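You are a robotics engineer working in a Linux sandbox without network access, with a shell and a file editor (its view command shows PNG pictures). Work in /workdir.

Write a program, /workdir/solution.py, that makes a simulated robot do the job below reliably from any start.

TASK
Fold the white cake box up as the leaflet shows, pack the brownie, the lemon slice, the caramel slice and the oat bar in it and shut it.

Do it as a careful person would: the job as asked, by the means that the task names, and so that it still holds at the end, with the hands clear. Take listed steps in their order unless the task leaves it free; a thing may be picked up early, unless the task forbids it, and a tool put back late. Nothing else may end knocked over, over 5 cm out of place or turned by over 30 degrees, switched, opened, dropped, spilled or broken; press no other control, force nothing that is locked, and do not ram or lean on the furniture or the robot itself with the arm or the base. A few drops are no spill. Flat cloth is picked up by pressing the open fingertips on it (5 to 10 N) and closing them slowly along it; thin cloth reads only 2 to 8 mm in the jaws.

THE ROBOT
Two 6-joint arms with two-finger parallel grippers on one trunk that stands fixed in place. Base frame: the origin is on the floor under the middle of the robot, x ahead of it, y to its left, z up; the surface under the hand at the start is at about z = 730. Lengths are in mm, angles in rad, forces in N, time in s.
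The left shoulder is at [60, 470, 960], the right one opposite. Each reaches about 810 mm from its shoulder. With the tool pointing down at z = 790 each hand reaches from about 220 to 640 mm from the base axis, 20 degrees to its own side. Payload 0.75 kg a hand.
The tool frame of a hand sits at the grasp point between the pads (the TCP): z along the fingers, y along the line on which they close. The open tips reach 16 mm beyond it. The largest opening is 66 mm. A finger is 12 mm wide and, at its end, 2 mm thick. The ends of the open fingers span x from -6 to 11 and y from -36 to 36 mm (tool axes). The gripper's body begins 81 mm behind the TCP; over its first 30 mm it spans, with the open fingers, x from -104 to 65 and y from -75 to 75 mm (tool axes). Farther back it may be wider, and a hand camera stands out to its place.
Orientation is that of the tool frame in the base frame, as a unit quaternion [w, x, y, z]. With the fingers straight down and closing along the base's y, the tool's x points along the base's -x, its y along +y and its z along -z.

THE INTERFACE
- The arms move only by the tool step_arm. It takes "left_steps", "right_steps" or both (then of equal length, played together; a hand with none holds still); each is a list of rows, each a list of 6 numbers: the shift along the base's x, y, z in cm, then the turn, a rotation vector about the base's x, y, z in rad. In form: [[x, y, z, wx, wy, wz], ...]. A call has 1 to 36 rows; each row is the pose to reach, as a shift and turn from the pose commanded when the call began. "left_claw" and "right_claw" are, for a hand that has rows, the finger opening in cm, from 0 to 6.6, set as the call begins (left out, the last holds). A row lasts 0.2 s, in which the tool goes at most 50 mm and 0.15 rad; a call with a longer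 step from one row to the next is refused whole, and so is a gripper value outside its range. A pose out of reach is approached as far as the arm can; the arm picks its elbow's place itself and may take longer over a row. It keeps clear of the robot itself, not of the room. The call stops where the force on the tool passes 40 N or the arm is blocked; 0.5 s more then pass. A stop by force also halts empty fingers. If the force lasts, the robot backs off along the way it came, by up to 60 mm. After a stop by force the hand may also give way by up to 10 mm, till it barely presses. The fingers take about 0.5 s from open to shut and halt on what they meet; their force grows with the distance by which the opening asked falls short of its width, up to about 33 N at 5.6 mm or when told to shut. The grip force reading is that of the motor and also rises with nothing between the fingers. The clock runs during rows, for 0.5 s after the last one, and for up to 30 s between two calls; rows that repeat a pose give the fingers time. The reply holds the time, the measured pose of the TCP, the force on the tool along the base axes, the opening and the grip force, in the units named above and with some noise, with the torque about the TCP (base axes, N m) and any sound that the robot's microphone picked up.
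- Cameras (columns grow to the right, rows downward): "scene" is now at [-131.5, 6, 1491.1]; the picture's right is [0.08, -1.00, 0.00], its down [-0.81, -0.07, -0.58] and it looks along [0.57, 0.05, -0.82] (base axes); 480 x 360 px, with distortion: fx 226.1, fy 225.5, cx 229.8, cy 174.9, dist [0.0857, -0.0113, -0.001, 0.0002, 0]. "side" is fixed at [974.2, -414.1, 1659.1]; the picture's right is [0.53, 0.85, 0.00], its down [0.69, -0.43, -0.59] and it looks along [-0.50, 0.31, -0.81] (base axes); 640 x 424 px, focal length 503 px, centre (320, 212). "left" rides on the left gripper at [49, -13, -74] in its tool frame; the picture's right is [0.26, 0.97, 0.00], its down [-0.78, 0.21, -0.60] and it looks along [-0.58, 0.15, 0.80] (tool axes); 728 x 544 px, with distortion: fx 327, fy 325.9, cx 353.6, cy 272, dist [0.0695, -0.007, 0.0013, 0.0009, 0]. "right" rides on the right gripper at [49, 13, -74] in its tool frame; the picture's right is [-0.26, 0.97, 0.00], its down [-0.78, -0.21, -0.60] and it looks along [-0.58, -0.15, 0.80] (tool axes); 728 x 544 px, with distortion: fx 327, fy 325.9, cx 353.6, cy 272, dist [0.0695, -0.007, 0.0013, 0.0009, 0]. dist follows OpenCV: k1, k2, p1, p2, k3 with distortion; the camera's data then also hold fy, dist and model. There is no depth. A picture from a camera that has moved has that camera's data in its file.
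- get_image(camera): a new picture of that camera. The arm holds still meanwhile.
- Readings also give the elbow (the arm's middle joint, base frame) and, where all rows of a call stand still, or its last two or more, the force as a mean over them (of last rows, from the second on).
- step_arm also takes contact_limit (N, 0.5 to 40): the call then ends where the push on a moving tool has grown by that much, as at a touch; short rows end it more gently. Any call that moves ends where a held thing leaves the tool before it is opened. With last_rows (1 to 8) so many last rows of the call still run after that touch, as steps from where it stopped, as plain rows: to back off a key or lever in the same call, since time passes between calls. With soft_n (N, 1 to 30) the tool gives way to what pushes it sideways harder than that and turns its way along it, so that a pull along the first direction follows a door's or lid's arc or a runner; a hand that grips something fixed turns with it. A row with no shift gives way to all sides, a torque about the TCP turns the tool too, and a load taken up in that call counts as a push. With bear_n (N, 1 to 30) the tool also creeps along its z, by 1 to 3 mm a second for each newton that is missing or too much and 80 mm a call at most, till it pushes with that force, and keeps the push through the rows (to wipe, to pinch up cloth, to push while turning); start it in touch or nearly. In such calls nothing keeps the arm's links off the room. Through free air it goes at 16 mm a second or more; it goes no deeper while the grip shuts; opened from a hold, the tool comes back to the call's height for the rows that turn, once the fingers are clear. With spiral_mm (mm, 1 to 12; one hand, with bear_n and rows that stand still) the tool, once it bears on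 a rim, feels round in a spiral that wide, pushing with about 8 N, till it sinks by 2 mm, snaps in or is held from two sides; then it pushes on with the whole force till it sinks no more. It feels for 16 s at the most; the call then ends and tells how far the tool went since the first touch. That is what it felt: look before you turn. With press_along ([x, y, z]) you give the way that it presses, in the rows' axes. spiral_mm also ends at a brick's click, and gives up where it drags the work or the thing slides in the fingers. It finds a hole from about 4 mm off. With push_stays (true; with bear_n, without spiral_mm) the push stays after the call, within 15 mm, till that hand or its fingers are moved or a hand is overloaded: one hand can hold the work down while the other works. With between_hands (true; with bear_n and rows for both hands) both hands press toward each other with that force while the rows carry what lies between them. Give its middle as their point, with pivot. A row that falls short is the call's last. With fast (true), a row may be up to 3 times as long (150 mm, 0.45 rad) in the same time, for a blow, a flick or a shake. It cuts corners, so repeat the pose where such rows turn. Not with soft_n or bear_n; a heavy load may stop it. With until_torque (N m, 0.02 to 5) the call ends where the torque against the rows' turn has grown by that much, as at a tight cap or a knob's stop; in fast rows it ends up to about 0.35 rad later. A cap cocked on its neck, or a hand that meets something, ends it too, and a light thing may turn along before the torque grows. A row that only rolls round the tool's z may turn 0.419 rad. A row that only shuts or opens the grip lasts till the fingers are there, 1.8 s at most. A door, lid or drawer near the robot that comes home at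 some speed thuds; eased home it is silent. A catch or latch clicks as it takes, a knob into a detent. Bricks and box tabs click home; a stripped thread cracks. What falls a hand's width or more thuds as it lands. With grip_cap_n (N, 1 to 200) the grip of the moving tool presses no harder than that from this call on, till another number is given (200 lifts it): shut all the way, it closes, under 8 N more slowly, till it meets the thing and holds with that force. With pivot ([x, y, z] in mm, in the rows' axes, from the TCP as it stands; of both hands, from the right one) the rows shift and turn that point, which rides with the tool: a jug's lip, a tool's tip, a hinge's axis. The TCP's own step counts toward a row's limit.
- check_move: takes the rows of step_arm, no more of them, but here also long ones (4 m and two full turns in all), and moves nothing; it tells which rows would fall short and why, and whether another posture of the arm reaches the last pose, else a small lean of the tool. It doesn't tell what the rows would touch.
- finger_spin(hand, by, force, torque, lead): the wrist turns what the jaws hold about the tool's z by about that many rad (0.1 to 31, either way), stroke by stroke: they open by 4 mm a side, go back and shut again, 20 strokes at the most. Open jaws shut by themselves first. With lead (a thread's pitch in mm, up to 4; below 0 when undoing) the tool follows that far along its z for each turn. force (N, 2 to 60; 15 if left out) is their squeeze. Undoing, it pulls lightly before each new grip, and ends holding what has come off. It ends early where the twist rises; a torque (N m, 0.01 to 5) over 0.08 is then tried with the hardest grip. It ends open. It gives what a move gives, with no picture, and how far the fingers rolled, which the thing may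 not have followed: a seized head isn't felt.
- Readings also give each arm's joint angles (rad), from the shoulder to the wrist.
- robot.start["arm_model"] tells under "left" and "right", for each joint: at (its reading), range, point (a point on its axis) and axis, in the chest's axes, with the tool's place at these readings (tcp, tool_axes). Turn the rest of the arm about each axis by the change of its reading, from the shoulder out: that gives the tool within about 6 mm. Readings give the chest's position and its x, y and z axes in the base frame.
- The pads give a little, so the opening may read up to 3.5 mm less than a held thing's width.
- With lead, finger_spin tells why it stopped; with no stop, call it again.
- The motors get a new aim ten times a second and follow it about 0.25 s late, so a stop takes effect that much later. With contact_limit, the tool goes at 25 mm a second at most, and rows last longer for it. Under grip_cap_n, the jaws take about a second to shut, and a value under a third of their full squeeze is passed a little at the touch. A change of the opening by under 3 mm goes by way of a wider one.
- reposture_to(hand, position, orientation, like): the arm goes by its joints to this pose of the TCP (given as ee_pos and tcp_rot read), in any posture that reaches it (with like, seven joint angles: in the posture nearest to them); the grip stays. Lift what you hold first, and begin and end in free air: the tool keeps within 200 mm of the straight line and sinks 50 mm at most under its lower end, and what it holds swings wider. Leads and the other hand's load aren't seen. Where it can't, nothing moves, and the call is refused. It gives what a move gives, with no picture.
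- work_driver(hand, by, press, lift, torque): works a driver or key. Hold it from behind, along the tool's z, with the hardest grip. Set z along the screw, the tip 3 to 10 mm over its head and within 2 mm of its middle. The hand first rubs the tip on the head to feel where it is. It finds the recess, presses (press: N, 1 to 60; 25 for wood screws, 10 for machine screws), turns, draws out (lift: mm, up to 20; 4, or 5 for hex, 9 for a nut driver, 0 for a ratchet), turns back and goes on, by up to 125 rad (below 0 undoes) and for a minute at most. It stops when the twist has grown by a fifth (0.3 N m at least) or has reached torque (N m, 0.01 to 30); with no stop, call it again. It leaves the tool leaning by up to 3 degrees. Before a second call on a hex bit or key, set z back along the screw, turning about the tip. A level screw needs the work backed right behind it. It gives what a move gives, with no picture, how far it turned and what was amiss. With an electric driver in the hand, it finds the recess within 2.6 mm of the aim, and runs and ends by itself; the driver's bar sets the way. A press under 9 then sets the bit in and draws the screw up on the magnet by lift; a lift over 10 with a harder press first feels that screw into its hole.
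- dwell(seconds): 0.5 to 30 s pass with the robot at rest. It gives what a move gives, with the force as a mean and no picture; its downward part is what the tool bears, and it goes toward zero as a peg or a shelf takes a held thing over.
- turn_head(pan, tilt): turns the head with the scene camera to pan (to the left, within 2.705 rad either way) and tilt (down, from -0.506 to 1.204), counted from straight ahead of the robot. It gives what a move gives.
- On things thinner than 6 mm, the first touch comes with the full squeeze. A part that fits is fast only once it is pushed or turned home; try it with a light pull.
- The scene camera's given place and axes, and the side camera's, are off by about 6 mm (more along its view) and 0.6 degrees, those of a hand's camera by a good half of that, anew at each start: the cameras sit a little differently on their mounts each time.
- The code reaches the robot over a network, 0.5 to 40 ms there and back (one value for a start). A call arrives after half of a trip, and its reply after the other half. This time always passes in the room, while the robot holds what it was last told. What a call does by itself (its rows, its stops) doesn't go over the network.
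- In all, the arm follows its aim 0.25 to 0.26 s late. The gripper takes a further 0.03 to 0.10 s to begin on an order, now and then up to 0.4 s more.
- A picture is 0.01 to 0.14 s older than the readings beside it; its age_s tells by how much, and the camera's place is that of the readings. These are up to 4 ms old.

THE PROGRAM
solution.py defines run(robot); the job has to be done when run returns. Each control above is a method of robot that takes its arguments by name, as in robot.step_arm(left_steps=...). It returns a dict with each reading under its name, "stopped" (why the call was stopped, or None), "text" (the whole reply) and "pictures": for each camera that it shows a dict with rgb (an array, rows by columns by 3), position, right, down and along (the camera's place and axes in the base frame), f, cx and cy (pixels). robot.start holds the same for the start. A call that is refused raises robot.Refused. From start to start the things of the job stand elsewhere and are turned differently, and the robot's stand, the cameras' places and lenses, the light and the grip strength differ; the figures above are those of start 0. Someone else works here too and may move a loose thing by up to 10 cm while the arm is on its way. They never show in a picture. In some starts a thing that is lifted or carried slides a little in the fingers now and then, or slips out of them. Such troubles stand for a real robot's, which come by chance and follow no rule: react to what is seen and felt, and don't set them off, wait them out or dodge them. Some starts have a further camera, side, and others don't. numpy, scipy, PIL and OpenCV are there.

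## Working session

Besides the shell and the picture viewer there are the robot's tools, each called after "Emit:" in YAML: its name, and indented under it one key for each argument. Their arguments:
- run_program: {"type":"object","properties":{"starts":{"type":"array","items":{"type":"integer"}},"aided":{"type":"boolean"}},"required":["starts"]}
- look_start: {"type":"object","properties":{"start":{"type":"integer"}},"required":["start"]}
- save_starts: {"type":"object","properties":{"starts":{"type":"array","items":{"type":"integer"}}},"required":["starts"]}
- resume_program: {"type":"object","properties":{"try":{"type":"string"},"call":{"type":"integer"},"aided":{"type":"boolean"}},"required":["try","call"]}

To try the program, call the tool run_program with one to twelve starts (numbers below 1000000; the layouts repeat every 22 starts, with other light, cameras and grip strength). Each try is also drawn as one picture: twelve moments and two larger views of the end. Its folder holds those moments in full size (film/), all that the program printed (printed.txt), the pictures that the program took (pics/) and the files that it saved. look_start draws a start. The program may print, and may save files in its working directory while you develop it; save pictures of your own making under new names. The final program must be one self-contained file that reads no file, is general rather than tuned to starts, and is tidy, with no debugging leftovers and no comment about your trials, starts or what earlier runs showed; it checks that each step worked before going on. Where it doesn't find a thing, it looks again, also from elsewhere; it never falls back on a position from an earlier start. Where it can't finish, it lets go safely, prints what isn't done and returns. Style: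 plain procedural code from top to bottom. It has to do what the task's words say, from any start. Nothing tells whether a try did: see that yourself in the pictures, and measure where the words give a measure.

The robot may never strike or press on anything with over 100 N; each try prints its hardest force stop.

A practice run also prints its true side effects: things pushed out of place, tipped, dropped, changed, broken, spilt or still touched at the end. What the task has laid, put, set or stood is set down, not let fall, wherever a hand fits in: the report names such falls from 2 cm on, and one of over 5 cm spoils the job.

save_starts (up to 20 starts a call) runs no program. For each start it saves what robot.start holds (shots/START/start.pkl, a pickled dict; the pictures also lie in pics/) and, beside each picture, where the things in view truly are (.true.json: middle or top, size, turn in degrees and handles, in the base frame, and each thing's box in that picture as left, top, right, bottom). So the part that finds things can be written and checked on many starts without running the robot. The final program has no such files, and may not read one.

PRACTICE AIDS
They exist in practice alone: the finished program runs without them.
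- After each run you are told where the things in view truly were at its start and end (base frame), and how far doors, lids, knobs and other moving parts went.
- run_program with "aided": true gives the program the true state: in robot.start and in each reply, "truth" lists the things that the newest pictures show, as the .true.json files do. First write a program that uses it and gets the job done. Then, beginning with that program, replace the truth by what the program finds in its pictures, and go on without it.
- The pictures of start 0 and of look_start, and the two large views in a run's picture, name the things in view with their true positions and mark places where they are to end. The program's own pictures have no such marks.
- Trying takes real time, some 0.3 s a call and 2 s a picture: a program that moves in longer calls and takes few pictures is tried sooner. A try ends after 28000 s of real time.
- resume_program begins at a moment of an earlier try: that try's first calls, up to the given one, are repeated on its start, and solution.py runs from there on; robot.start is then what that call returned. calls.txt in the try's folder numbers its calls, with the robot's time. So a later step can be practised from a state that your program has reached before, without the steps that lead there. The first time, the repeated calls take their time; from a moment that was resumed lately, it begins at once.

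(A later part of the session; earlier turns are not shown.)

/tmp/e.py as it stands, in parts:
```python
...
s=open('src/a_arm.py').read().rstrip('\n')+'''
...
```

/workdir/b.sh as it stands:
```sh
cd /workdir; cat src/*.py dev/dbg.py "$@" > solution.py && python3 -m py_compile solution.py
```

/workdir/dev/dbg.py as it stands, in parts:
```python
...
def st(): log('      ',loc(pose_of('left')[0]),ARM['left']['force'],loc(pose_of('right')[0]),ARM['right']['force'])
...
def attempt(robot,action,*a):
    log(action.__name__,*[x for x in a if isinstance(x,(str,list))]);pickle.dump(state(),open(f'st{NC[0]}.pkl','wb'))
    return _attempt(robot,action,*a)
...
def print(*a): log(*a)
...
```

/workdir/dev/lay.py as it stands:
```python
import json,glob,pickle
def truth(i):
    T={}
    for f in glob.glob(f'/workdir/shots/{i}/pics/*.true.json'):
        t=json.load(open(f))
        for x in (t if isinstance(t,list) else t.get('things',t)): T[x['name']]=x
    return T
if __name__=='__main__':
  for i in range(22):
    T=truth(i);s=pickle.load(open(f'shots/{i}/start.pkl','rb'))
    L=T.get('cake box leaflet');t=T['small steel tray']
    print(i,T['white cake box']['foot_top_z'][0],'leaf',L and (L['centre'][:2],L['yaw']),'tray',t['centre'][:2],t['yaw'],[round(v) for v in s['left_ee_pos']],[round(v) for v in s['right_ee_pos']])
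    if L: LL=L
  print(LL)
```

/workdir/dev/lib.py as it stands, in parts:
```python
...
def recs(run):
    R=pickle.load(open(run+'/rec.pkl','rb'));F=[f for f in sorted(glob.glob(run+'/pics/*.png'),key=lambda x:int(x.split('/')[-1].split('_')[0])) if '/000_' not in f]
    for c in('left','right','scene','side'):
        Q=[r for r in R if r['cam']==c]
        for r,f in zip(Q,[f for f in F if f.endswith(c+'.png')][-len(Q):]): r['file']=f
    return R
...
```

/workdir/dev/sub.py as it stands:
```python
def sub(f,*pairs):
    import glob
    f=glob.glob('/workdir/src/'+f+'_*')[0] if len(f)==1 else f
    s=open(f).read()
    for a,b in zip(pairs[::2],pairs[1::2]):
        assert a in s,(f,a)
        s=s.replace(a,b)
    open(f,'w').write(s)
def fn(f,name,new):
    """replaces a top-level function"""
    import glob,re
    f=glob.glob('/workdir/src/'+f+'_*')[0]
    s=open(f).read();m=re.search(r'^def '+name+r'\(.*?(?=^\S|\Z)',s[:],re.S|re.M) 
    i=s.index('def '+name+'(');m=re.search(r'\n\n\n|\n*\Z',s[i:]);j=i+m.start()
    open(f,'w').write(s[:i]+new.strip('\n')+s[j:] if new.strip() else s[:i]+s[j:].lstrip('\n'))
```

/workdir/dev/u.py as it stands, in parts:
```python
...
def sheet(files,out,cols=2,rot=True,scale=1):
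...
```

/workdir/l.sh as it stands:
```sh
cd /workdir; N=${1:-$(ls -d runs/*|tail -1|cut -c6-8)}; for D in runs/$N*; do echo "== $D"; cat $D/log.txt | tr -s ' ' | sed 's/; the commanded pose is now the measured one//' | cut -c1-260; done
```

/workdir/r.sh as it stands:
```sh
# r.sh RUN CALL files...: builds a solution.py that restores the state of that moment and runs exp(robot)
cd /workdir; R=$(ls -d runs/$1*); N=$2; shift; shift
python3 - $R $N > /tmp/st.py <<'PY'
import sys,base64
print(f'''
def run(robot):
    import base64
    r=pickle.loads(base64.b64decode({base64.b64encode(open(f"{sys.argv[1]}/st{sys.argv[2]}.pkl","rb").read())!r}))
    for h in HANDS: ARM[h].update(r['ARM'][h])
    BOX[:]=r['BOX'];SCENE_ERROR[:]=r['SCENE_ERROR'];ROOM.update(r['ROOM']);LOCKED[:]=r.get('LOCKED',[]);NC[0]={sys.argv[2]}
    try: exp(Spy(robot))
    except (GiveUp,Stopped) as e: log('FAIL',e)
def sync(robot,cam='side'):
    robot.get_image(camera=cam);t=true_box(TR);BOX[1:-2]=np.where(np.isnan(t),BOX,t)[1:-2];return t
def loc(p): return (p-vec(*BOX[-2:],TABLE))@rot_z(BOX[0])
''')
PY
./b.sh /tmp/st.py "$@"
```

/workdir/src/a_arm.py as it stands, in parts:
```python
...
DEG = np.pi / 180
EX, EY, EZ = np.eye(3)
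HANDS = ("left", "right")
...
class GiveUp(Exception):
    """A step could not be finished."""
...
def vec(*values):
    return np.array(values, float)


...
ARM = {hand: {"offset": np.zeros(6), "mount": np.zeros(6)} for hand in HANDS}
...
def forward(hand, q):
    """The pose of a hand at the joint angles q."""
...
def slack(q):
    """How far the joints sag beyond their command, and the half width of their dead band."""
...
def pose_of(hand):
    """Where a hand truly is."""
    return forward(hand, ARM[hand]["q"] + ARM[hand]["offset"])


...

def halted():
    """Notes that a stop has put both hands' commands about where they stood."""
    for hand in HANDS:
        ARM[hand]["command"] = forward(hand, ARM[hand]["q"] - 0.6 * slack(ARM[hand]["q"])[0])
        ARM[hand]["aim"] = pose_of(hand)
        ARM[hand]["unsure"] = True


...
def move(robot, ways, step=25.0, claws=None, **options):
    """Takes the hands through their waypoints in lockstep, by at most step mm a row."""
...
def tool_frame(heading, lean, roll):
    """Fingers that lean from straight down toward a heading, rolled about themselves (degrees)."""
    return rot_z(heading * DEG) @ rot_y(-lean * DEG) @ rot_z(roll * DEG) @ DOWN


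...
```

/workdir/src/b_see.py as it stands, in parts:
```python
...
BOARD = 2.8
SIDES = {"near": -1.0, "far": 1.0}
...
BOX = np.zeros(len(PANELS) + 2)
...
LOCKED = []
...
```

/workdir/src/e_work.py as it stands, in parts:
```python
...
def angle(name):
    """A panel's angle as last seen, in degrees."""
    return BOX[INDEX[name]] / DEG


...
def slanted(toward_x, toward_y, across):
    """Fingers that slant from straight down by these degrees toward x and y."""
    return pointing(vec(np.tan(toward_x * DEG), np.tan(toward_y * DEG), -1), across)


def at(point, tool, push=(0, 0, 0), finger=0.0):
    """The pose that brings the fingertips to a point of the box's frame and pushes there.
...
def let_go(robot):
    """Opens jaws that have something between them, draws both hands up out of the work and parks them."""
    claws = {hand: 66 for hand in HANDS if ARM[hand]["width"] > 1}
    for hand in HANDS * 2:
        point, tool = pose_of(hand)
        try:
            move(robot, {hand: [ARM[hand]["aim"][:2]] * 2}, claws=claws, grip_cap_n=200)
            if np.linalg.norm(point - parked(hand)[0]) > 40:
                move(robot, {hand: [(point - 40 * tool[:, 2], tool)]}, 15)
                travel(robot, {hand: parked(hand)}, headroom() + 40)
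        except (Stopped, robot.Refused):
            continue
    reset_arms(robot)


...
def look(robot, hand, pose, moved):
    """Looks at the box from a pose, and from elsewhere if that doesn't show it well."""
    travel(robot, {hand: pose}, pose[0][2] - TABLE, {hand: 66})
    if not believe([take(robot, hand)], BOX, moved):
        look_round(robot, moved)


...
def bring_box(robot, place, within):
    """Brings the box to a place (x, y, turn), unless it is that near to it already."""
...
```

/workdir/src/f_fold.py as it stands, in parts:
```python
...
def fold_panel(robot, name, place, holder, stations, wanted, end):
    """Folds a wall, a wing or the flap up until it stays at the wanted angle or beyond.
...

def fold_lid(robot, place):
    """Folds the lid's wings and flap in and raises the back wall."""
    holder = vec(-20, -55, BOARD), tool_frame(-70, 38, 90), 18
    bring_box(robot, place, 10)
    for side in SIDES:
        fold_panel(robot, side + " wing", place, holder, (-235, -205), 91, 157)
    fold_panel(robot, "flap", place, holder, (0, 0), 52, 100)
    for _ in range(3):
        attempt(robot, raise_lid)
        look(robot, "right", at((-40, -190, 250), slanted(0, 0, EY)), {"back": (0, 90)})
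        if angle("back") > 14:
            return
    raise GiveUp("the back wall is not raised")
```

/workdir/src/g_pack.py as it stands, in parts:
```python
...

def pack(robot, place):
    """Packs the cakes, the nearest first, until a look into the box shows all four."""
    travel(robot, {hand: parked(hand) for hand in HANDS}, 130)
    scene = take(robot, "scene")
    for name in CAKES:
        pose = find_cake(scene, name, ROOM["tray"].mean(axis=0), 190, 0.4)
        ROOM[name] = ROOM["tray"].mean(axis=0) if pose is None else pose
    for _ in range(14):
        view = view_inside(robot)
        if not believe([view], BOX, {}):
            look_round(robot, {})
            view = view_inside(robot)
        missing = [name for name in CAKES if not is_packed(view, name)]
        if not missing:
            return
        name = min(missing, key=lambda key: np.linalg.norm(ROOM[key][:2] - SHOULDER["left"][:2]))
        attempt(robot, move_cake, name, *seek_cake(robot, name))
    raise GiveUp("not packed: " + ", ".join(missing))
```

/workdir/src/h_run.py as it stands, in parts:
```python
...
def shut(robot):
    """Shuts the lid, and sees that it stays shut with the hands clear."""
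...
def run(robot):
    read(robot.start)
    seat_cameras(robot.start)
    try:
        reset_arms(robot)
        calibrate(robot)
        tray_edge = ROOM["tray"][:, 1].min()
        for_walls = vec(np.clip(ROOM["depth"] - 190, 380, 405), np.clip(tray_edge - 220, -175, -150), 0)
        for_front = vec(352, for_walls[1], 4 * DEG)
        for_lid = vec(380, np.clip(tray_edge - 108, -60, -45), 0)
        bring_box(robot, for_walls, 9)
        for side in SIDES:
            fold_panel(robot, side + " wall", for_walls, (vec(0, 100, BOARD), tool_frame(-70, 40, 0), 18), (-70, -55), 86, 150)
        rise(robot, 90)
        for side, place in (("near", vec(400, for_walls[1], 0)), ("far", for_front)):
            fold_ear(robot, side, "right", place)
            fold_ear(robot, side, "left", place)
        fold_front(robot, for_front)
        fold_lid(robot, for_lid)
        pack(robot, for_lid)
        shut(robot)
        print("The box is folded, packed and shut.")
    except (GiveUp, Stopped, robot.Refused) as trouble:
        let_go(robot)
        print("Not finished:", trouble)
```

```bash
cd /workdir && ./l.sh 088 | head -60; grep -rh "reach" runs/*/log.txt | sed 's/^[0-9]*: //' | cut -c1-220 | sort | uniq -c | sort -rn | head -20; cat dev/fake.py; cat dev/lib.py
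```

```text
== runs/088_start123
237: see T=80 I=99 B=-2 L=3 Efn=86 Ebn=79 Sf=93 Eff=86 Ebf=85 x=381 y=-43 | err L+3 Efn-4 Ebn-6
237: hold left
239: prise near wing
240: right hand out of reach, approached as far as the arm can: row 8 (row 8: the arm would meet the robot's body; short by 11.0 mm and 0.0 rad)
254: UNSEEN T=80 I=99 B=-2 L=3 Efn=86 Ebn=79 Sf=93 Eff=86 Ebf=85 x=381 y=-43 | err L+3 Ebn-6 x+15 y-33
254: carry_box
261: see T=80 I=99 Sn=88 Efn=86 Ebn=84 Sf=88 Eff=86 Ebf=85 x=380 y=-43 | err 
263: see T=80 I=99 L=2 Efn=86 Ebn=80 Sf=92 Eff=86 Ebf=85 x=379 y=-43 | err Ebn-4
263: hold left
265: prise near wing
266: right hand out of reach, approached as far as the arm can: row 8 (row 8: the arm would meet the robot's body; short by 15.0 mm and 0.0 rad)
280: UNSEEN T=80 I=99 L=2 Efn=86 Ebn=80 Sf=92 Eff=86 Ebf=85 x=379 y=-43 | err Ebn-4 x+14 y-35
280: carry_box
287: see T=80 I=99 Sn=88 Efn=86 Ebn=84 Sf=88 Eff=86 Ebf=85 x=380 y=-44 | err 
289: see T=80 I=99 B=-2 L=2 Efn=86 Ebn=80 Eff=86 Ebf=85 x=380 y=-43 | err Ebn-4
289: hold left
291: prise near wing
292: right hand out of reach, approached as far as the arm can: row 8 (row 8: the arm would meet the robot's body; short by 14.0 mm and 0.0 rad)
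306: UNSEEN T=80 I=99 B=-2 L=2 Efn=86 Ebn=80 Eff=86 Ebf=85 x=380 y=-43 | err Ebn-4 x+14 y-34
306: carry_box
313: see T=80 I=99 Sn=88 Efn=86 Ebn=84 Sf=88 Eff=86 Ebf=85 x=381 y=-42 | err 
315: see T=80 I=99 L=2 Efn=86 Ebn=81 Eff=86 Ebf=85 x=381 y=-42 | err Ebn-3
315: hold left
317: prise near wing
318: right hand out of reach, approached as far as the arm can: row 8 (row 8: the arm would meet the robot's body; short by 15.0 mm and 0.0 rad)
332: UNSEEN T=80 I=99 L=2 Efn=86 Ebn=81 Eff=86 Ebf=85 x=381 y=-42 | err Ebn-3 x+19 y-33
332: carry_box
339: see T=80 I=99 Sn=88 Efn=86 Ebn=84 Sf=88 Eff=86 Ebf=85 x=380 y=-43 | err 
341: see T=80 I=99 Efn=86 Ebn=82 Eff=86 Ebf=85 x=380 y=-42 | err Ebn-3
341: hold left
343: prise near wing
344: right hand out of reach, approached as far as the arm can: row 8 (row 8: the arm would meet the robot's body; short by 14.0 mm and 0.0 rad)
358: UNSEEN T=80 I=99 Efn=86 Ebn=82 Eff=86 Ebf=85 x=380 y=-42 | err Ebn-3 x+15 y-34
358: carry_box
365: see T=80 I=99 Sn=88 Efn=86 Ebn=84 Sf=88 Eff=86 Ebf=85 x=380 y=-44 | err 
367: see T=80 I=99 L=2 Efn=86 Ebn=81 Eff=86 Ebf=85 x=380 y=-44 | err Ebn-3
367: hold left
369: prise near wing
370: right hand out of reach, approached as far as the arm can: row 8 (row 8: the arm would meet the robot's body; short by 14.0 mm and 0.0 rad)
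384: UNSEEN T=80 I=99 L=2 Efn=86 Ebn=81 Eff=86 Ebf=85 x=380 y=-44 | err Ebn-3 x+15 y-34
384: carry_box
391: see T=80 I=99 Sn=88 Efn=86 Ebn=84 Sf=88 Eff=86 Ebf=85 x=381 y=-42 | err 
391: FAIL the near wing is not folded up
      3 right hand out of reach, approached as far as the arm can: row 8 (row 8: the arm would meet the robot's body; short by 14.0 mm and 0.0 rad)
      3 right hand out of reach, approached as far as the arm can: row 5 (row 5: the arm would meet the robot's body; short by 7.0 mm and 0.0 rad)
      2 right hand out of reach, approached as far as the arm can: row 8 (row 8: the arm would meet the robot's body; short by 15.0 mm and 0.0 rad)
      2 right hand out of reach, approached as far as the arm can: row 22 (row 22: joint 2 at its end (1 is at the shoulder); short by 9.0 mm and 0.0 rad)
      1 top90 r[-150.2  -29.7   31.3] F[ 4.9  5.8 -3.5] T[-0.9  0.   0. ] w0.1 g19.2 box ([431.0, -54.0, 731.0], -169.0, 0)  None["right hand out of reach, approached as far as the arm can: row 5 (row 5: the arm would meet the r
      1 top90 r[-134.2  -25.5   39.2] F[0.7 1.9 2.7] T[-1.4  0.2 -0.1] w0.1 g19.1 box ([431.0, -54.0, 731.0], -169.0, 0)  None["right hand out of reach, approached as far as the arm can: row 1 (row 1: the arm would meet the robo
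      1 top170 r[-132.4  -27.    32.8] F[0.8 1.7 3.6] T[-1.1  0.3 -0.5] w0.1 g19.2 box ([431.0, -54.0, 731.0], -169.0, 0)  None["right hand out of reach, approached as far as the arm can: row 1 (row 1: the arm would meet the rob
      1 top150 r[-132.6  -28.2   32.5] F[2.3 1.  2.6] T[-1.2  0.1 -0.2] w0.1 g18.9 box ([431.0, -54.0, 731.0], -169.0, 0)  None["right hand out of reach, approached as far as the arm can: row 1 (row 1: the arm would meet the rob
      1 top120 r[-132.6  -27.3   32.2] F[0.9 1.2 2.7] T[-1.3  0.3  0.1] w0.1 g19.2 box ([431.0, -54.0, 731.0], -169.0, 0)  None["right hand out of reach, approached as far as the arm can: row 1 (row 1: the arm would meet the rob
      1 right hand out of reach, approached as far as the arm can: row 8 (row 8: the arm would meet the robot's body; short by 11.0 mm and 0.0 rad)
      1 right hand out of reach, approached as far as the arm can: row 8 (row 8: the arm can't take that pose from this posture; short by 6.0 mm and 0.052 rad)
      1 right hand out of reach, approached as far as the arm can: row 5 (row 5: the arm would meet the robot's body; short by 6.0 mm and 0.0 rad)
      1 right hand out of reach, approached as far as the arm can: row 14 (row 14: joint 4, 6 at its end (1 is at the shoulder); short by 12.0 mm and 0.087 rad)
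      1 rel r[-134.   -25.5   39.4] F[1.2 0.7 3.3] T[-0.9  0.1 -0.2] w0.1 g19.5 box ([431.0, -54.0, 731.0], -169.0, 0)  None["right hand out of reach, approached as far as the arm can: row 13 (row 13: the arm would meet the robo
      1 rel r[-133.8  -28.3   34. ] F[2.5 1.6 2.7] T[-0.9  0.3 -0.8] w0.1 g19.3 box ([431.0, -54.0, 731.0], -169.0, 0)  None["right hand out of reach, approached as far as the arm can: row 23 (row 23: the arm would meet the robo
      1 rel r[-132.5  -28.1   32.6] F[2.1 0.4 3.3] T[-1.1  0.2 -0.3] w0.1 g19.3 box ([431.0, -54.0, 731.0], -169.0, 0)  None["right hand out of reach, approached as far as the arm can: row 16 (row 16: the arm would meet the robo
      1 rel r[-132.4  -27.1   33.4] F[0.8 0.9 2.4] T[-0.8 -0.1 -0.1] w0.1 g19.3 box ([431.0, -54.0, 731.0], -169.0, 0)  None["right hand out of reach, approached as far as the arm can: row 9 (row 9: the arm would meet the robot'
      1 rel r[-132.2  -26.9   33. ] F[0.8 1.3 3.4] T[-0.8  0.1  0. ] w0.1 g19.2 box ([431.0, -54.0, 731.0], -169.0, 0)  None["right hand out of reach, approached as far as the arm can: row 20 (row 20: the arm would meet the robo
      1 push r[ 74.  -70.3  40.1] F[5.7 2.4 0.2] T[-0.1  1.   0.5] w66.0 g0.1 box ([445.0, -64.0, 731.0], -169.0, 0)  None['right hand out of reach, approached as far as the arm can: row 3 (row 3: joint 2 at its end (1 is at the
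      1 left hand out of reach, approached as far as the arm can: row 13 (row 13: the arm would meet the other arm; short by 11.0 mm and 0.052 rad)
import pickle,os,sys,numpy as np
sys.path.insert(0,'/workdir/dev');from lay import truth
G={};exec(compile(open('/workdir/solution.py').read(),'solution.py','exec'),G);globals().update({k:v for k,v in G.items() if k[0]!='_' and k!='print'})
from scipy.spatial import cKDTree
def blk(*r): return np.stack(np.meshgrid(*[np.linspace(a,b,2+int((b-a)/22)) for a,b in r]),-1).reshape(-1,3)
BODY=np.vstack([blk((-20,20),(-75,75),(-111,-81)),blk((-104,0),(-25,25),(-135,-81)),blk((0,68),(-32,32),(-111,-66)),blk((-35,35),(-35,35),(-230,-111))])
OUT={};LAY=[0]
def note(kind,v):
    f=sys._getframe();n=[]
    while f: n+=[f.f_code.co_name]*(f.f_code.co_filename=='solution.py');f=f.f_back
    n=[x for x in n if x not in('play','move','attempt','f','travel','run')];k=(kind,'<'.join(n[:2]));OUT[k]=max(OUT.get(k,(-1e9,)),(round(float(v),2),LAY[0]))
class Fake:
    class Refused(Exception): pass
    def __init__(s,i): s.start=pickle.load(open(f'/workdir/shots/{i}/start.pkl','rb'));s.c={h:parked(h) for h in HANDS};s.w={h:66 for h in HANDS};s.n=0;s.rows=0
    def rep(s):
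        s.n+=1;r=dict(s.start,stopped=None,text='')
        for h in HANDS:
            p,R=s.c[h];x,y,z,w=Rotation.from_matrix(R).as_quat();r[h+'_ee_pos']=p;r[h+'_tcp_rot']=[w,x,y,z];r[h+'_width']=s.w[h] or 45
        return r
    def chk(s,h):
        p,R=s.c[h];t=p+R@TIP;q=inverse(h,t,R);B=BODY@R.T+p
        if stretch(h,t,R)>572: note(h+' reach',stretch(h,t,R))
        if stretch(h,t,R)<200: note(h+' near',-stretch(h,t,R))
        if q[4]<.2 or q[4]>2.15: note(h+' pitch',abs(q[4]-1.2))
        if abs(q[5])>2.85 or abs(q[3])>2.9: note(h+' roll',abs(q[5]))
        if B[:,2].min()<748: note(h+' low',730-B[:,2].min())
        if B[:,1].min()<-590: note(h+' wall',-B[:,1].min())
    def reposture_to(s,hand,position,orientation,like):
        w,x,y,z=orientation;s.c[hand]=np.array(position),Rotation.from_quat([x,y,z,w]).as_matrix();s.chk(hand);return s.rep()
    def step_arm(s,**k):
        c0=dict(s.c)
        for h in HANDS:
            if h+'_claw' in k: s.w[h]=k[h+'_claw']*10;assert 0<=k[h+'_claw']<=6.6
        for i in range(max(len(k.get(h+'_steps',[])) for h in HANDS)):
            s.rows+=1
            for h in HANDS:
                if h+'_steps' in k: r=k[h+'_steps'][i];p,R=c0[h];s.c[h]=p+np.array(r[:3])*10,rot(r[3:])@R;s.chk(h)
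            a,b=[BODY@s.c[h][1].T+s.c[h][0] for h in HANDS];d=cKDTree(a).query(b)[0].min()
            if d<30: note('gap',-d)
        return s.rep()
    def dwell(s,**k): return s.rep()
os.makedirs('/tmp/fk',exist_ok=True);os.chdir('/tmp/fk')
def seta(**k):
    for n,v in k.items(): BOX[INDEX[n.replace('_',' ')]]=v*DEG
LAST=[''];DONE=set()
def attempt(robot,action,*a):
    action(robot,*a);LAST[0]=action.__name__
    if LAST[0]=='move_cake': DONE.add(a[0])
    return True
def believe(views,guess,moved):
    a=LAST[0];LAST[0]=''
    for n in list(moved)[:1 if a in('prise','sweep') else 9]:
        v={'prise':20,'sweep':62 if n=='flap' else 92,'push_ear':88,'crease_front':{'front':25,'top':1,'inner':46}.get(n),'lock_front':90,'raise_lid':25,'lower_lid':90}.get(a)
        if v: BOX[INDEX[n]]=v*DEG
    if a=='lock_front': SOUNDS.append('click click')
    return True
for i in [int(x) for x in sys.argv[1:]] or [17]:
    T=truth(i);LAY[0]=i;DONE.clear();LOCKED.clear();BOX[:]=0;C={n:vec(*T[n]['centre'][:2],T[n]['yaw']*DEG) for n in CAKES}
    def calibrate(robot):
        BOX[0]=wrap((T['white cake box']['yaw']+180)*DEG);BOX[-2:]=T['white cake box']['centre'][:2];u=unit((C['oat bar']-C['brownie'])[:2]);n=vec(-u[1],u[0])
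        ROOM.update(depth=600,tray=np.mean(list(C.values()),0)[:2]+np.array([a*150*u+b*62*n for a in(1,-1) for b in(1,-1)]))
    G.update(attempt=attempt,believe=believe,calibrate=calibrate,take=lambda r,c:r.rep(),find_box=lambda *a:None,find_cake=lambda v,n,*a:None if n in DONE else C[n],is_packed=lambda v,n:n in DONE)
    f=Fake(i);G['run'](f);print(i,'dry',f.n,f.rows,G['LOG'][-1])
for k,v in OUT.items(): print(*k,*v)
import glob,pickle,json,time,sys
for f in sorted(glob.glob('/workdir/src/*.py')): exec(compile(open(f).read(),f,'exec'))
from u import load,sheet
from lay import truth
from PIL import Image
np.set_printoptions(precision=1,suppress=True,linewidth=200)
def overlay(view,box,S=1):
    v=np.clip(view['rgb']*235/np.percentile(view['rgb'],99.5),0,255).astype(np.uint8).copy()
    m=match_edges(view,box,2.,ALL_PANELS)
    for p,o,a,g in zip(m['pixel'],m['off'],m['across'],m['plain']):
        cv2.circle(v,tuple(int(round(z)) for z in p-a*o),S,(0,160,255) if g>.5 and abs(o)<1.5 else (255,0,0),-1)
    return v
def restore(r):
    for h in HANDS: ARM[h].update(r['ARM'][h])
    BOX[:]=r['BOX'];SCENE_ERROR[:]=r['SCENE_ERROR'];ROOM.update(r['ROOM']);LOCKED[:]=r.get('LOCKED',[])
def recs(run):
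    R=pickle.load(open(run+'/rec.pkl','rb'));F=[f for f in sorted(glob.glob(run+'/pics/*.png'),key=lambda x:int(x.split('/')[-1].split('_')[0])) if '/000_' not in f]
    for c in('left','right','scene','side'):
        Q=[r for r in R if r['cam']==c]
        for r,f in zip(Q,[f for f in F if f.endswith(c+'.png')][-len(Q):]): r['file']=f
    return R
def vw(r): return view_of(r['cam'],dict(r['pic'],rgb=np.array(Image.open(r['file']).convert('RGB'))))
def cake_sets():
    for i in range(22):
        s=pickle.load(open(f'shots/{i}/start.pkl','rb'));T=truth(i);SCENE_ERROR[:]=0;BOX[:]=0
        BOX[0]=(T['white cake box']['yaw']+180)*DEG;BOX[-2:]=T['white cake box']['centre'][:2]
        v=view_of('scene',s['pictures']['scene']);yield f's{i}',nudged(v,fit_edges([v], BOX, BOX * 0, 2 * MOUNT_SPREAD, (10, 6, 3, 2), ALL_PANELS)[2][0]),T
    for i in(11,13):
        s=pickle.load(open(f'shots/{i}/start.pkl','rb'));read(s);seat_cameras(s);C=pickle.load(open(f'dev/005_start{i}.pkl','rb'))
        for h in HANDS: ARM[h]['offset'],ARM[h]['mount']=C[h]
        for k,(h,p,R,r,c) in enumerate(pickle.load(open(f'runs/005_start{i}/cal.pkl','rb'))): yield f'c{i}_{k}',view_of(h,c),truth(i)
    R=recs('runs/060_start113');restore(R[-1])
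    for r in R: yield f"r{r['n']}",vw(r),r['truth']
```

```bash
cd /workdir && ./l.sh 087 | cut -c1-200 | head -80; ls runs/087*/ | head -40; nproc; free -g
```

```text
== runs/087_start123
51: drag_blank
56: see th=3 x=416 y=-141 | err 
56: drag_blank
61: see th=2 I=2 x=414 y=-142 | err 
63: see th=2 Ebn=2 x=415 y=-140 | err 
63: hold left
65: prise near wall
74: see th=2 Sn=18 x=415 y=-142 | err 
74: hold left
74: sweep right near wall
80: see th=3 I=2 Sn=88 Efn=-13 Ebn=-13 x=417 y=-142 | err 
82: see th=3 I=2 Sn=88 Efn=-13 Ebn=-13 x=416 y=-143 | err 
82: hold left
82: prise far wall
91: see th=2 I=2 Sn=88 Efn=-13 Ebn=-13 Sf=2 x=416 y=-143 | err 
91: hold left
91: prise far wall
100: see th=2 I=2 Sn=88 Efn=-13 Ebn=-13 Sf=19 Ebf=2 x=415 y=-144 | err 
100: hold left
100: sweep right far wall
106: see I=2 Sn=88 Efn=-13 Ebn=-13 Sf=88 Eff=-11 Ebf=3 x=410 y=-145 | err Ebf+14
107: push_ear near right
119: see I=2 Sn=88 Efn=-12 Ebn=85 Sf=87 Eff=-11 Ebf=-11 x=413 y=-141 | err Efn-3
119: carry_box
126: see I=3 Sn=88 Efn=-12 Ebn=85 Sf=87 Eff=-11 Ebf=-11 x=401 y=-151 | err 
126: push_ear near left
138: see I=3 Sn=88 Ebn=85 Sf=87 Eff=-11 Ebf=-11 x=404 y=-154 | err 
138: carry_box
145: see th=4 I=3 Sn=88 Ebn=85 Sf=87 Eff=-11 Ebf=-11 x=354 y=-150 | err 
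145: push_ear far right
157: see th=3 I=3 Sn=88 Ebn=85 Sf=87 Eff=-9 Ebf=87 x=355 y=-150 | err 
157: push_ear far left
169: see th=3 I=3 Sn=88 Ebn=84 Sf=88 Eff=87 Ebf=85 x=357 y=-150 | err 
170: prise inner
179: see th=4 I=6 Sn=87 Efn=88 Ebn=84 Sf=88 Eff=85 Ebf=85 x=358 y=-157 | err 
180: prise inner
189: see th=5 I=15 Sn=87 Efn=88 Ebn=84 Sf=88 Eff=86 Ebf=85 x=361 y=-164 | err 
189: crease_front
203: see th=6 F=24 I=49 Sn=87 Efn=88 Ebn=86 Sf=87 Eff=85 Ebf=85 x=361 y=-164 | err 
203: lock_front
217: [-51.5 83. 14.1] [ 5.2 -9.2 -0.1] [84.1 82.1 55.7] [-6.1 -6. 24.7]
218: [-51.8 83.1 13.9] [ 5.3 -9.1 0.6] [84.1 82.1 55.6] [-7.7 -5.6 26.7]
219: [-51.9 83.4 13.7] [ 4.9 -8.5 0.4] [84.2 81.9 55.3] [-4.6 -2.6 31.5]
220: [-52. 83.7 13.6] [ 5.2 -7.5 0.5] [84.1 81.9 55.2] [-7.6 -4.9 32.7]
221: heard: click, click
226: see th=6 T=24 I=75 Sn=87 Efn=86 Ebn=88 Eff=86 Ebf=84 x=360 y=-163 | err T-57 I-23 Efn-4 Ebn+3
228: see th=5 F=84 T=76 I=100 Efn=86 Ebn=83 Wn=2 Eff=86 Ebf=84 x=361 y=-163 | err F-6 T-5 Efn-4 Eff-3
228: carry_box
235: see F=86 T=61 I=97 Sn=88 Efn=86 Ebn=84 Wn=2 Sf=88 Eff=86 Ebf=85 x=381 y=-44 | err F-3 T-20
235: hold left
236: left hand out of reach, approached as far as the arm can: row 10 (row 10: the arm would meet the other arm; short by 6.0 mm and 0.017 rad)
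241: right hand out of reach, approached as far as the arm can: row 14 (row 14: joint 4, 6 at its end (1 is at the shoulder); short by 12.0 mm and 0.087 rad)
245: Not finished: out of reach
calls.txt
film
film.png
log.txt
pics
printed.txt
rec.pkl
solution.py
st100.pkl
st107.pkl
st119.pkl
st126.pkl
st138.pkl
st145.pkl
st157.pkl
st170.pkl
st180.pkl
st189.pkl
st203.pkl
st228.pkl
st235.pkl
st51.pkl
st56.pkl
st63.pkl
st65.pkl
st74.pkl
st82.pkl
st91.pkl
2
               total        used        free      shared  buff/cache   available
Mem:               3           0           3           0           0           3
Swap:              0           0           0
```

```bash
cd /workdir && python3 - <<'E'
import sys;sys.path.insert(0,'dev')
from sub import *
fn('a','halted','''
def halted(hands):
    """Notes that a stop has put these hands' commands about where they stood."""
    for hand in hands:
        ARM[hand]["command"] = forward(hand, ARM[hand]["q"] - 0.6 * slack(ARM[hand]["q"])[0])
        ARM[hand]["aim"] = pose_of(hand)
        ARM[hand]["unsure"] = True
''')
sub('a','''            halted()
        elif stop or "out of reach" in reply["text"]:
            halted()
''','''            halted(HANDS)
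        elif stop or "out of reach" in reply["text"]:
            halted([hand for hand in HANDS if stop or hand + " hand out of reach" in reply["text"]])
''')
sub('e','''move(robot, {hand: [(point - 40 * tool[:, 2], tool)]}, 15)''','''move(robot, {hand: [(point + 14 * EZ, tool), (point + 14 * EZ - 50 * tool[:, 2], tool)]}, 15)''')
fn('f','fold_lid','''
def fold_lid(robot, place):
    """Folds the lid's wings and flap in."""
    holder = vec(-20, -55, BOARD), tool_frame(-70, 38, 90), 18
    bring_box(robot, place, 10)
    for side in SIDES:
        fold_panel(robot, side + " wing", place, holder, (-235, -205), 91, 157)
    fold_panel(robot, "flap", place, holder, (0, 0), 52, 100)


def fold_back(robot, place):
    """Raises the back wall with the lid."""
    bring_box(robot, place, 10)
    for _ in range(3):
        attempt(robot, raise_lid)
        look(robot, "right", at((-40, -190, 250), slanted(0, 0, EY)), {"back": (0, 90)})
        if angle("back") > 14:
            return
    raise GiveUp("the back wall is not raised")
''')
sub('h','''        fold_lid(robot, for_lid)
        pack(robot, for_lid)''','''        fold_lid(robot, for_lid + vec(24, -10, 0))
        fold_back(robot, for_lid)
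        pack(robot)''')
sub('g','def pack(robot, place)','def pack(robot)')
sub('f','        st()\n','')
E
cat > dev/x4.py <<'E'
def exp(robot):
    LOCKED[:]=[1,2,3];BOX[1:4]=vec(89.5,80,99)*DEG
    p=vec(380,-45,0)
    fold_lid(robot,p+vec(24,-10,0));fold_back(robot,p);pack(robot);shut(robot)
E
sed -i 's/^CHEAT=1/CHEAT=0/' dev/dbg.py; ./r.sh 087 235 dev/x4.py
```

```text
(no output)
```

Emit:
resume_program:
  try: "087_start123"
  call: 235
  aided: true

```text
start 123: the program ran to its end; ended at 1420 s after 358 calls; force stops 0; side effects: lemon slice broken; brownie was let fall 4 cm into its place; picture: runs/089_start123/film.png
truly, at the start (base frame, mm): white cake box middle [426.0, -54.0, 731.0], turned -171.0 degrees; brownie middle [276.0, 260.0, 746.0], turned -93.0 degrees; white cake box inside top [426.0, -56.0, 733.0], turned -171.0 degrees; lemon slice middle [348.0, 259.0, 744.0], turned -98.0 degrees; caramel slice middle [420.0, 253.0, 745.0], turned -100.0 degrees; oat bar middle [491.0, 239.0, 745.0], turned -94.0 degrees; small steel tray middle [383.0, 252.0, 735.0], turned -96.0 degrees; chimney biscuit middle [468.0, 478.0, 766.0], turned -90.0 degrees; white cake box right front ear middle [282.0, 36.0, 731.0], turned to -0.0 degrees (shut 90.0, open 0.0); white cake box right side middle [300.0, -75.0, 731.0], turned to 0.0 degrees (shut 90.0, open 0.0); forked tree biscuit middle [516.0, 478.0, 776.0], turned -90.0 degrees; white cake box inner wall middle [398.0, 113.0, 731.0], turned to -0.0 degrees (shut 90.0, open 0.0); white cake box front wall middle [407.0, 57.0, 731.0], turned to -0.0 degrees (shut 90.0, open 0.0); forked tree biscuit middle [564.0, 478.0, 776.0], turned -90.0 degrees; white cake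 box wall top middle [402.0, 85.0, 731.0], turned to -0.0 degrees (shut 90.0, open 0.0); white cake box right back ear middle [319.0, -185.0, 731.0], turned to 0.0 degrees (shut 90.0, open 0.0)
truly, at the end (base frame, mm): white cake box middle [382.0, -35.0, 731.0], turned 180.0 degrees; brownie middle [292.0, 289.0, 746.0], turned -84.0 degrees; white cake box inside top [382.0, -37.0, 733.0], turned 180.0 degrees; lemon slice middle [350.0, 258.0, 743.0], turned -98.0 degrees; caramel slice middle [420.0, 253.0, 745.0], turned -100.0 degrees; oat bar middle [491.0, 239.0, 745.0], turned -94.0 degrees; white cake box lid flap middle [380.0, -318.0, 843.0], turned to 61.1 degrees (shut 90.0, open 0.0); chimney biscuit middle [468.0, 478.0, 766.0], turned -90.0 degrees; white cake box lid middle [381.0, -242.0, 788.0], turned to -2.1 degrees (shut 90.0, open 0.0); white cake box left lid wing middle [478.0, -238.0, 807.0], turned to 89.2 degrees (shut 90.0, open 0.0); white cake box right lid wing middle [284.0, -236.0, 807.0], turned to 90.9 degrees (shut 90.0, open 0.0); forked tree biscuit middle [516.0, 478.0, 776.0], turned -90.0 degrees; fence biscuit middle [468.0, 563.0, 760.0], turned -90.0 degrees; forked tree biscuit middle [564.0, 478.0, 776.0], turned -90.0 degrees; small steel tray middle [384.0, 252.0, 735.0], turned -96.0 degrees; snowman biscuit middle [516.0, 563.0, 775.0], turned -90.0 degrees
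truly, parts that move: white cake box right front ear turns from 90 (shut) to 0 (open) degrees: -0 at the start, -0 to 89.6 on the way, 89.6 at the end; white cake box right side turns from 90 (shut) to 0 (open) degrees: 0 at the start, 0 to 88.9 on the way, 88.8 at the end; white cake box inner wall turns from 90 (shut) to 0 (open) degrees: -0 at the start, -0 to 98.3 on the way, 98.3 at the end; white cake box front wall turns from 90 (shut) to 0 (open) degrees: -0 at the start, -0 to 90.5 on the way, 89.5 at the end; white cake box wall top turns from 90 (shut) to 0 (open) degrees: -0 at the start, -0 to 81.4 on the way, 80.8 at the end; white cake box right back ear turns from 90 (shut) to 0 (open) degrees: 0 at the start, 0 to 88.7 on the way, 85.4 at the end; white cake box left back ear turns from 90 (shut) to 0 (open) degrees: 85.2 at the start, 85.1 to 87.2 on the way, 87.2 at the end; white cake box back wall turns from 90 (shut) to 0 (open) degrees: 0 at the start, -0.4 to 26.5 on the way, 26.5 at the end
```

```bash
cd /workdir; ./l.sh | cut -c1-200 | head -90
```

```text
== runs/089_start123
235: carry_box
242: see T=80 I=99 Sn=88 Efn=86 Ebn=84 Wn=2 Sf=88 Eff=86 Ebf=85 x=404 y=-53 | err 
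244: see T=80 I=99 Efn=86 Ebn=82 Wn=2 Eff=86 Ebf=85 x=404 y=-52 | err 
244: hold left
246: prise near wing
255: see T=80 I=99 Efn=86 Ebn=83 Wn=19 Eff=86 Ebf=85 x=405 y=-53 | err Efn-4
255: hold left
255: sweep right near wing
261: see T=80 I=99 Efn=86 Ebn=83 Wn=98 Eff=86 Ebf=85 x=406 y=-54 | err Efn-4
263: see T=80 I=99 B=-2 L=3 Efn=86 Ebn=83 Wn=98 Eff=86 Ebf=83 Wf=4 x=406 y=-54 | err L+3 Wf+4
263: hold left
263: prise far wing
272: see T=80 I=99 B=-2 L=3 Efn=86 Ebn=83 Wn=98 Eff=86 Ebf=83 Wf=3 x=406 y=-54 | err L+3 Wf+3
272: hold left
272: prise far wing
281: see T=80 I=99 L=3 Efn=86 Ebn=83 Wn=98 Eff=86 Ebf=84 Wf=5 x=406 y=-54 | err L+3
281: hold left
281: prise far wing
290: see T=80 I=99 B=-2 L=3 Efn=86 Ebn=82 Wn=98 Eff=85 Ebf=83 Wf=21 x=407 y=-55 | err L+4
290: hold left
290: sweep right far wing
296: see th=-2 T=80 I=99 B=-2 L=3 Efn=86 Ebn=84 Wn=98 Sf=88 Eff=85 Ebf=84 Wf=102 x=405 y=-56 | err L+3
298: see th=-2 T=80 I=99 B=-3 L=3 Efn=86 Ebn=84 Wn=98 Sf=88 Eff=85 Ebf=84 Wf=101 x=404 y=-57 | err B-3 L+3
298: hold left
298: prise flap
307: see th=-2 T=80 I=99 B=-3 L=4 Fl=19 Efn=86 Ebn=84 Wn=98 Sf=88 Eff=85 Ebf=84 Wf=100 x=404 y=-57 | err B-3 L+4
307: hold left
307: sweep right flap
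313: see th=-2 T=80 I=99 B=-3 L=4 Fl=61 Efn=86 Ebn=84 Wn=98 Sf=88 Eff=85 Ebf=84 Wf=101 x=404 y=-57 | err B-3 L+4
313: carry_box
320: see T=80 I=99 L=2 Fl=61 Sn=88 Efn=86 Ebn=84 Wn=98 Sf=88 Eff=85 Ebf=85 Wf=103 x=381 y=-33 | err 
320: raise_lid
333: see T=80 I=99 B=23 Fl=62 Sn=88 Efn=86 Ebn=86 Wn=95 Eff=85 Ebf=87 Wf=97 x=381 y=-37 | err Wn+4 Eff-5
337: see T=80 I=99 B=26 L=-2 Fl=62 Efn=85 Ebn=87 Sf=88 Eff=85 x=381 y=-36 | err Efn-5 Eff-5
339: move_cake brownie
356: see T=80 I=99 B=26 L=-2 Fl=62 Efn=85 Ebn=87 Eff=85 x=381 y=-36 | err Efn-5 Eff-5
358: move_cake brownie
375: see T=80 I=99 B=26 L=-2 Fl=62 Efn=85 Ebn=87 Sf=88 Eff=85 x=381 y=-36 | err Efn-5 Eff-5
377: move_cake brownie
394: see T=80 I=99 B=26 L=-2 Fl=62 Efn=85 Ebn=87 Sf=88 Eff=85 x=381 y=-36 | err Efn-5 Eff-5
396: move_cake brownie
403: see T=80 I=99 B=26 L=-2 Fl=62 Efn=85 Ebn=87 Sf=88 Eff=85 x=381 y=-36 | err Efn-5 Eff-5
405: move_cake brownie
422: see T=80 I=99 B=26 L=-2 Fl=62 Efn=85 Ebn=87 Eff=85 x=381 y=-37 | err Efn-5 Eff-5
424: move_cake brownie
441: see T=80 I=99 B=26 L=-2 Fl=62 Efn=85 Ebn=87 Eff=85 x=381 y=-36 | err Efn-5 Eff-5
443: move_cake brownie
460: see T=80 I=99 B=26 L=-2 Fl=62 Efn=85 Ebn=87 Sf=88 Eff=85 x=381 y=-36 | err Efn-5 Eff-5
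462: move_cake brownie
479: see T=80 I=99 B=26 L=-2 Fl=61 Efn=85 Ebn=87 Sf=88 Eff=85 x=381 y=-36 | err Efn-5 Eff-5
481: move_cake brownie
498: see T=80 I=99 B=26 L=-2 Fl=61 Efn=85 Ebn=87 Sf=88 Eff=85 x=381 y=-36 | err Efn-5 Eff-5
500: move_cake brownie
518: see T=80 I=99 B=26 L=-2 Fl=60 Efn=85 Ebn=87 Sf=88 Eff=85 x=381 y=-36 | err Efn-5 Eff-5
520: move_cake brownie
537: see T=80 I=99 B=26 L=-2 Fl=60 Efn=85 Ebn=87 Eff=85 x=381 y=-37 | err Efn-5 Eff-5
539: move_cake brownie
556: see T=80 I=99 B=26 L=-2 Fl=60 Efn=85 Ebn=87 Eff=85 x=381 y=-36 | err Efn-5 Eff-5
558: move_cake brownie
576: see T=80 I=99 B=26 L=-2 Fl=60 Efn=85 Ebn=87 Eff=85 x=381 y=-36 | err Efn-5 Eff-5
578: move_cake brownie
593: FAIL not packed: brownie, lemon slice, caramel slice, oat bar
```

```bash
cd /workdir && sed -n 335,360p runs/089_start123/calls.txt | cut -c1-200; ls runs/089_start123/pics | head -40 | tr '\n' ' '; cat dev/u.py
```

```text
335 881.0 s get_image
336 887.1 s step_arm
337 887.1 s get_image
338 890.9 s step_arm
339 890.9 s get_image
340 898.6 s step_arm
341 898.6 s get_image
342 900.9 s step_arm
343 900.9 s get_image
344 903.0 s step_arm
345 904.9 s step_arm
346 906.4 s step_arm
347 907.3 s step_arm
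348 908.9 s step_arm
349 914.4 s step_arm
350 915.3 s step_arm
351 916.2 s step_arm
352 917.1 s step_arm
353 917.9 s reposture_to
354 918.6 s reposture_to
355 923.8 s step_arm
356 923.8 s get_image
357 927.7 s step_arm
358 927.7 s get_image
359 935.4 s step_arm
360 935.4 s get_image
280_right.json 280_right.png 287_right.json 287_right.png 289_right.json 289_right.png 301_right.json 301_right.png 307_right.json 307_right.png 309_right.json 309_right.png 319_right.json 319_right.png 328_right.json 328_right.png 338_right.json 338_right.png 344_right.json 344_right.png 346_right.json 346_right.png 356_right.json 356_right.png 362_right.json 362_right.png 370_right.json 370_right.png 384_right.json 384_right.png 386_scene.json 386_scene.png 388_left.json 388_left.png 390_left.json 390_left.png 392_left.json 392_left.png 394_left.json 394_left.png import numpy as np, json, cv2, glob, pickle
from PIL import Image, ImageOps
def load(f):
    c=json.load(open(f[:-4]+'.json')); c={k:(np.array(v) if isinstance(v,list) else v) for k,v in c.items()}
    c['rgb']=np.array(Image.open(f).convert('RGB')); return c
def proj(c,P):
    R=np.array([c['right'],c['down'],c['along']]); q=(np.asarray(P,float)-c['position'])@R.T
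    x=q[...,0]/q[...,2]; y=q[...,1]/q[...,2]
    k1,k2,p1,p2,k3=c.get('dist',np.zeros(5)); r=x*x+y*y; g=1+k1*r+k2*r*r+k3*r**3
    return np.stack([c['f']*(x*g+2*p1*x*y+p2*(r+2*x*x))+c['cx'],c.get('fy',c['f'])*(y*g+p1*(r+2*y*y)+2*p2*x*y)+c['cy']],-1)
def sheet(files,out,cols=2,rot=True,scale=1):
    ims=[]
    for f in files:
        im=Image.open(f).convert('RGB') if isinstance(f,str) else Image.fromarray(f)
        a=np.array(im).astype(float); a=np.clip(a*235/np.percentile(a,99.5),0,255).astype(np.uint8)
        if rot and isinstance(f,str) and ('left' in f or 'right' in f): a=a[::-1,::-1]
        a=cv2.resize(a,(int(728*scale),int(544*scale)),interpolation=cv2.INTER_AREA if a.shape[1]>728*scale else cv2.INTER_CUBIC)
        if isinstance(f,str): cv2.putText(a,f.split('/')[-1][:-4],(4,16),0,.5,(255,255,0),1)
        ims.append(a)
    while len(ims)%cols: ims.append(ims[0]*0)
    Image.fromarray(np.vstack([np.hstack(ims[i:i+cols]) for i in range(0,len(ims),cols)])).save(out)
```

View /workdir/runs/089_start123/film.png

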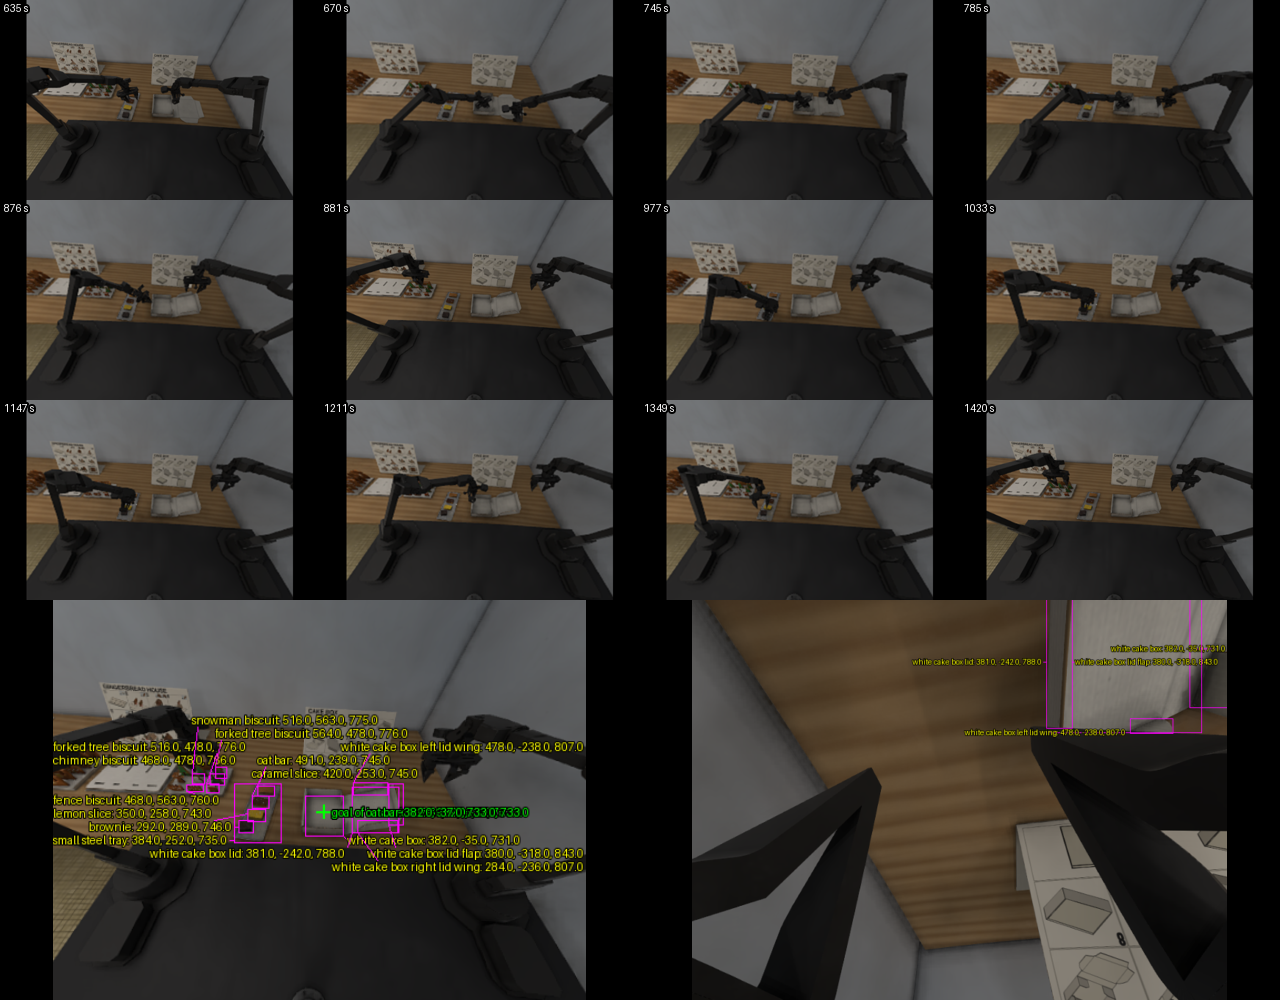

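```bash
cd /workdir && python3 - <<'E'
import sys;sys.path.insert(0,'dev')
from lib import *
R=recs('runs/089_start123')
F=[r for r in R if 335<=r['n']<=366]
for r in F:
    t=r['truth'].get('brownie');print(r['n'],r['cam'],r['file'][-14:],t and (t['centre'],t['yaw'],t.get('size')),r['ROOM'].get('brownie'), r['ARM']['left']['width'])
sheet([r['file'] for r in F if r['cam']=='left'][:6],'/tmp/s.png',3,scale=.6)
E
```

```text
335 scene /386_scene.png ([276.0, 260.0, 746.0], -93.0, [52.0, 42.0, 24.0]) None 0.0
337 left s/388_left.png ([276.0, 260.0, 746.0], -93.0, [52.0, 42.0, 24.0]) [268.7 256.4   1.5] 65.8
339 left s/390_left.png ([276.0, 260.0, 746.0], -93.0, [52.0, 42.0, 24.0]) [268.7 256.4   1.5] 65.8
341 left s/392_left.png ([276.0, 260.0, 746.0], -93.0, [52.0, 42.0, 24.0]) [268.7 256.4   1.5] 65.8
343 left s/394_left.png ([276.0, 260.0, 746.0], -93.0, [52.0, 42.0, 24.0]) [274.7 257.    1.5] 65.8
356 left s/407_left.png ([275.0, 261.0, 746.0], -95.0, [52.0, 42.0, 24.0]) [274.7 257.    1.5] 66.1
358 left s/410_left.png ([275.0, 261.0, 746.0], -95.0, [52.0, 42.0, 24.0]) [274.7 257.    1.5] 66.1
360 left s/412_left.png ([275.0, 261.0, 746.0], -95.0, [52.0, 42.0, 24.0]) [274.7 257.    1.5] 66.1
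362 left s/414_left.png ([275.0, 261.0, 746.0], -95.0, [52.0, 42.0, 24.0]) [274.  258.3   1.5] 66.1
```

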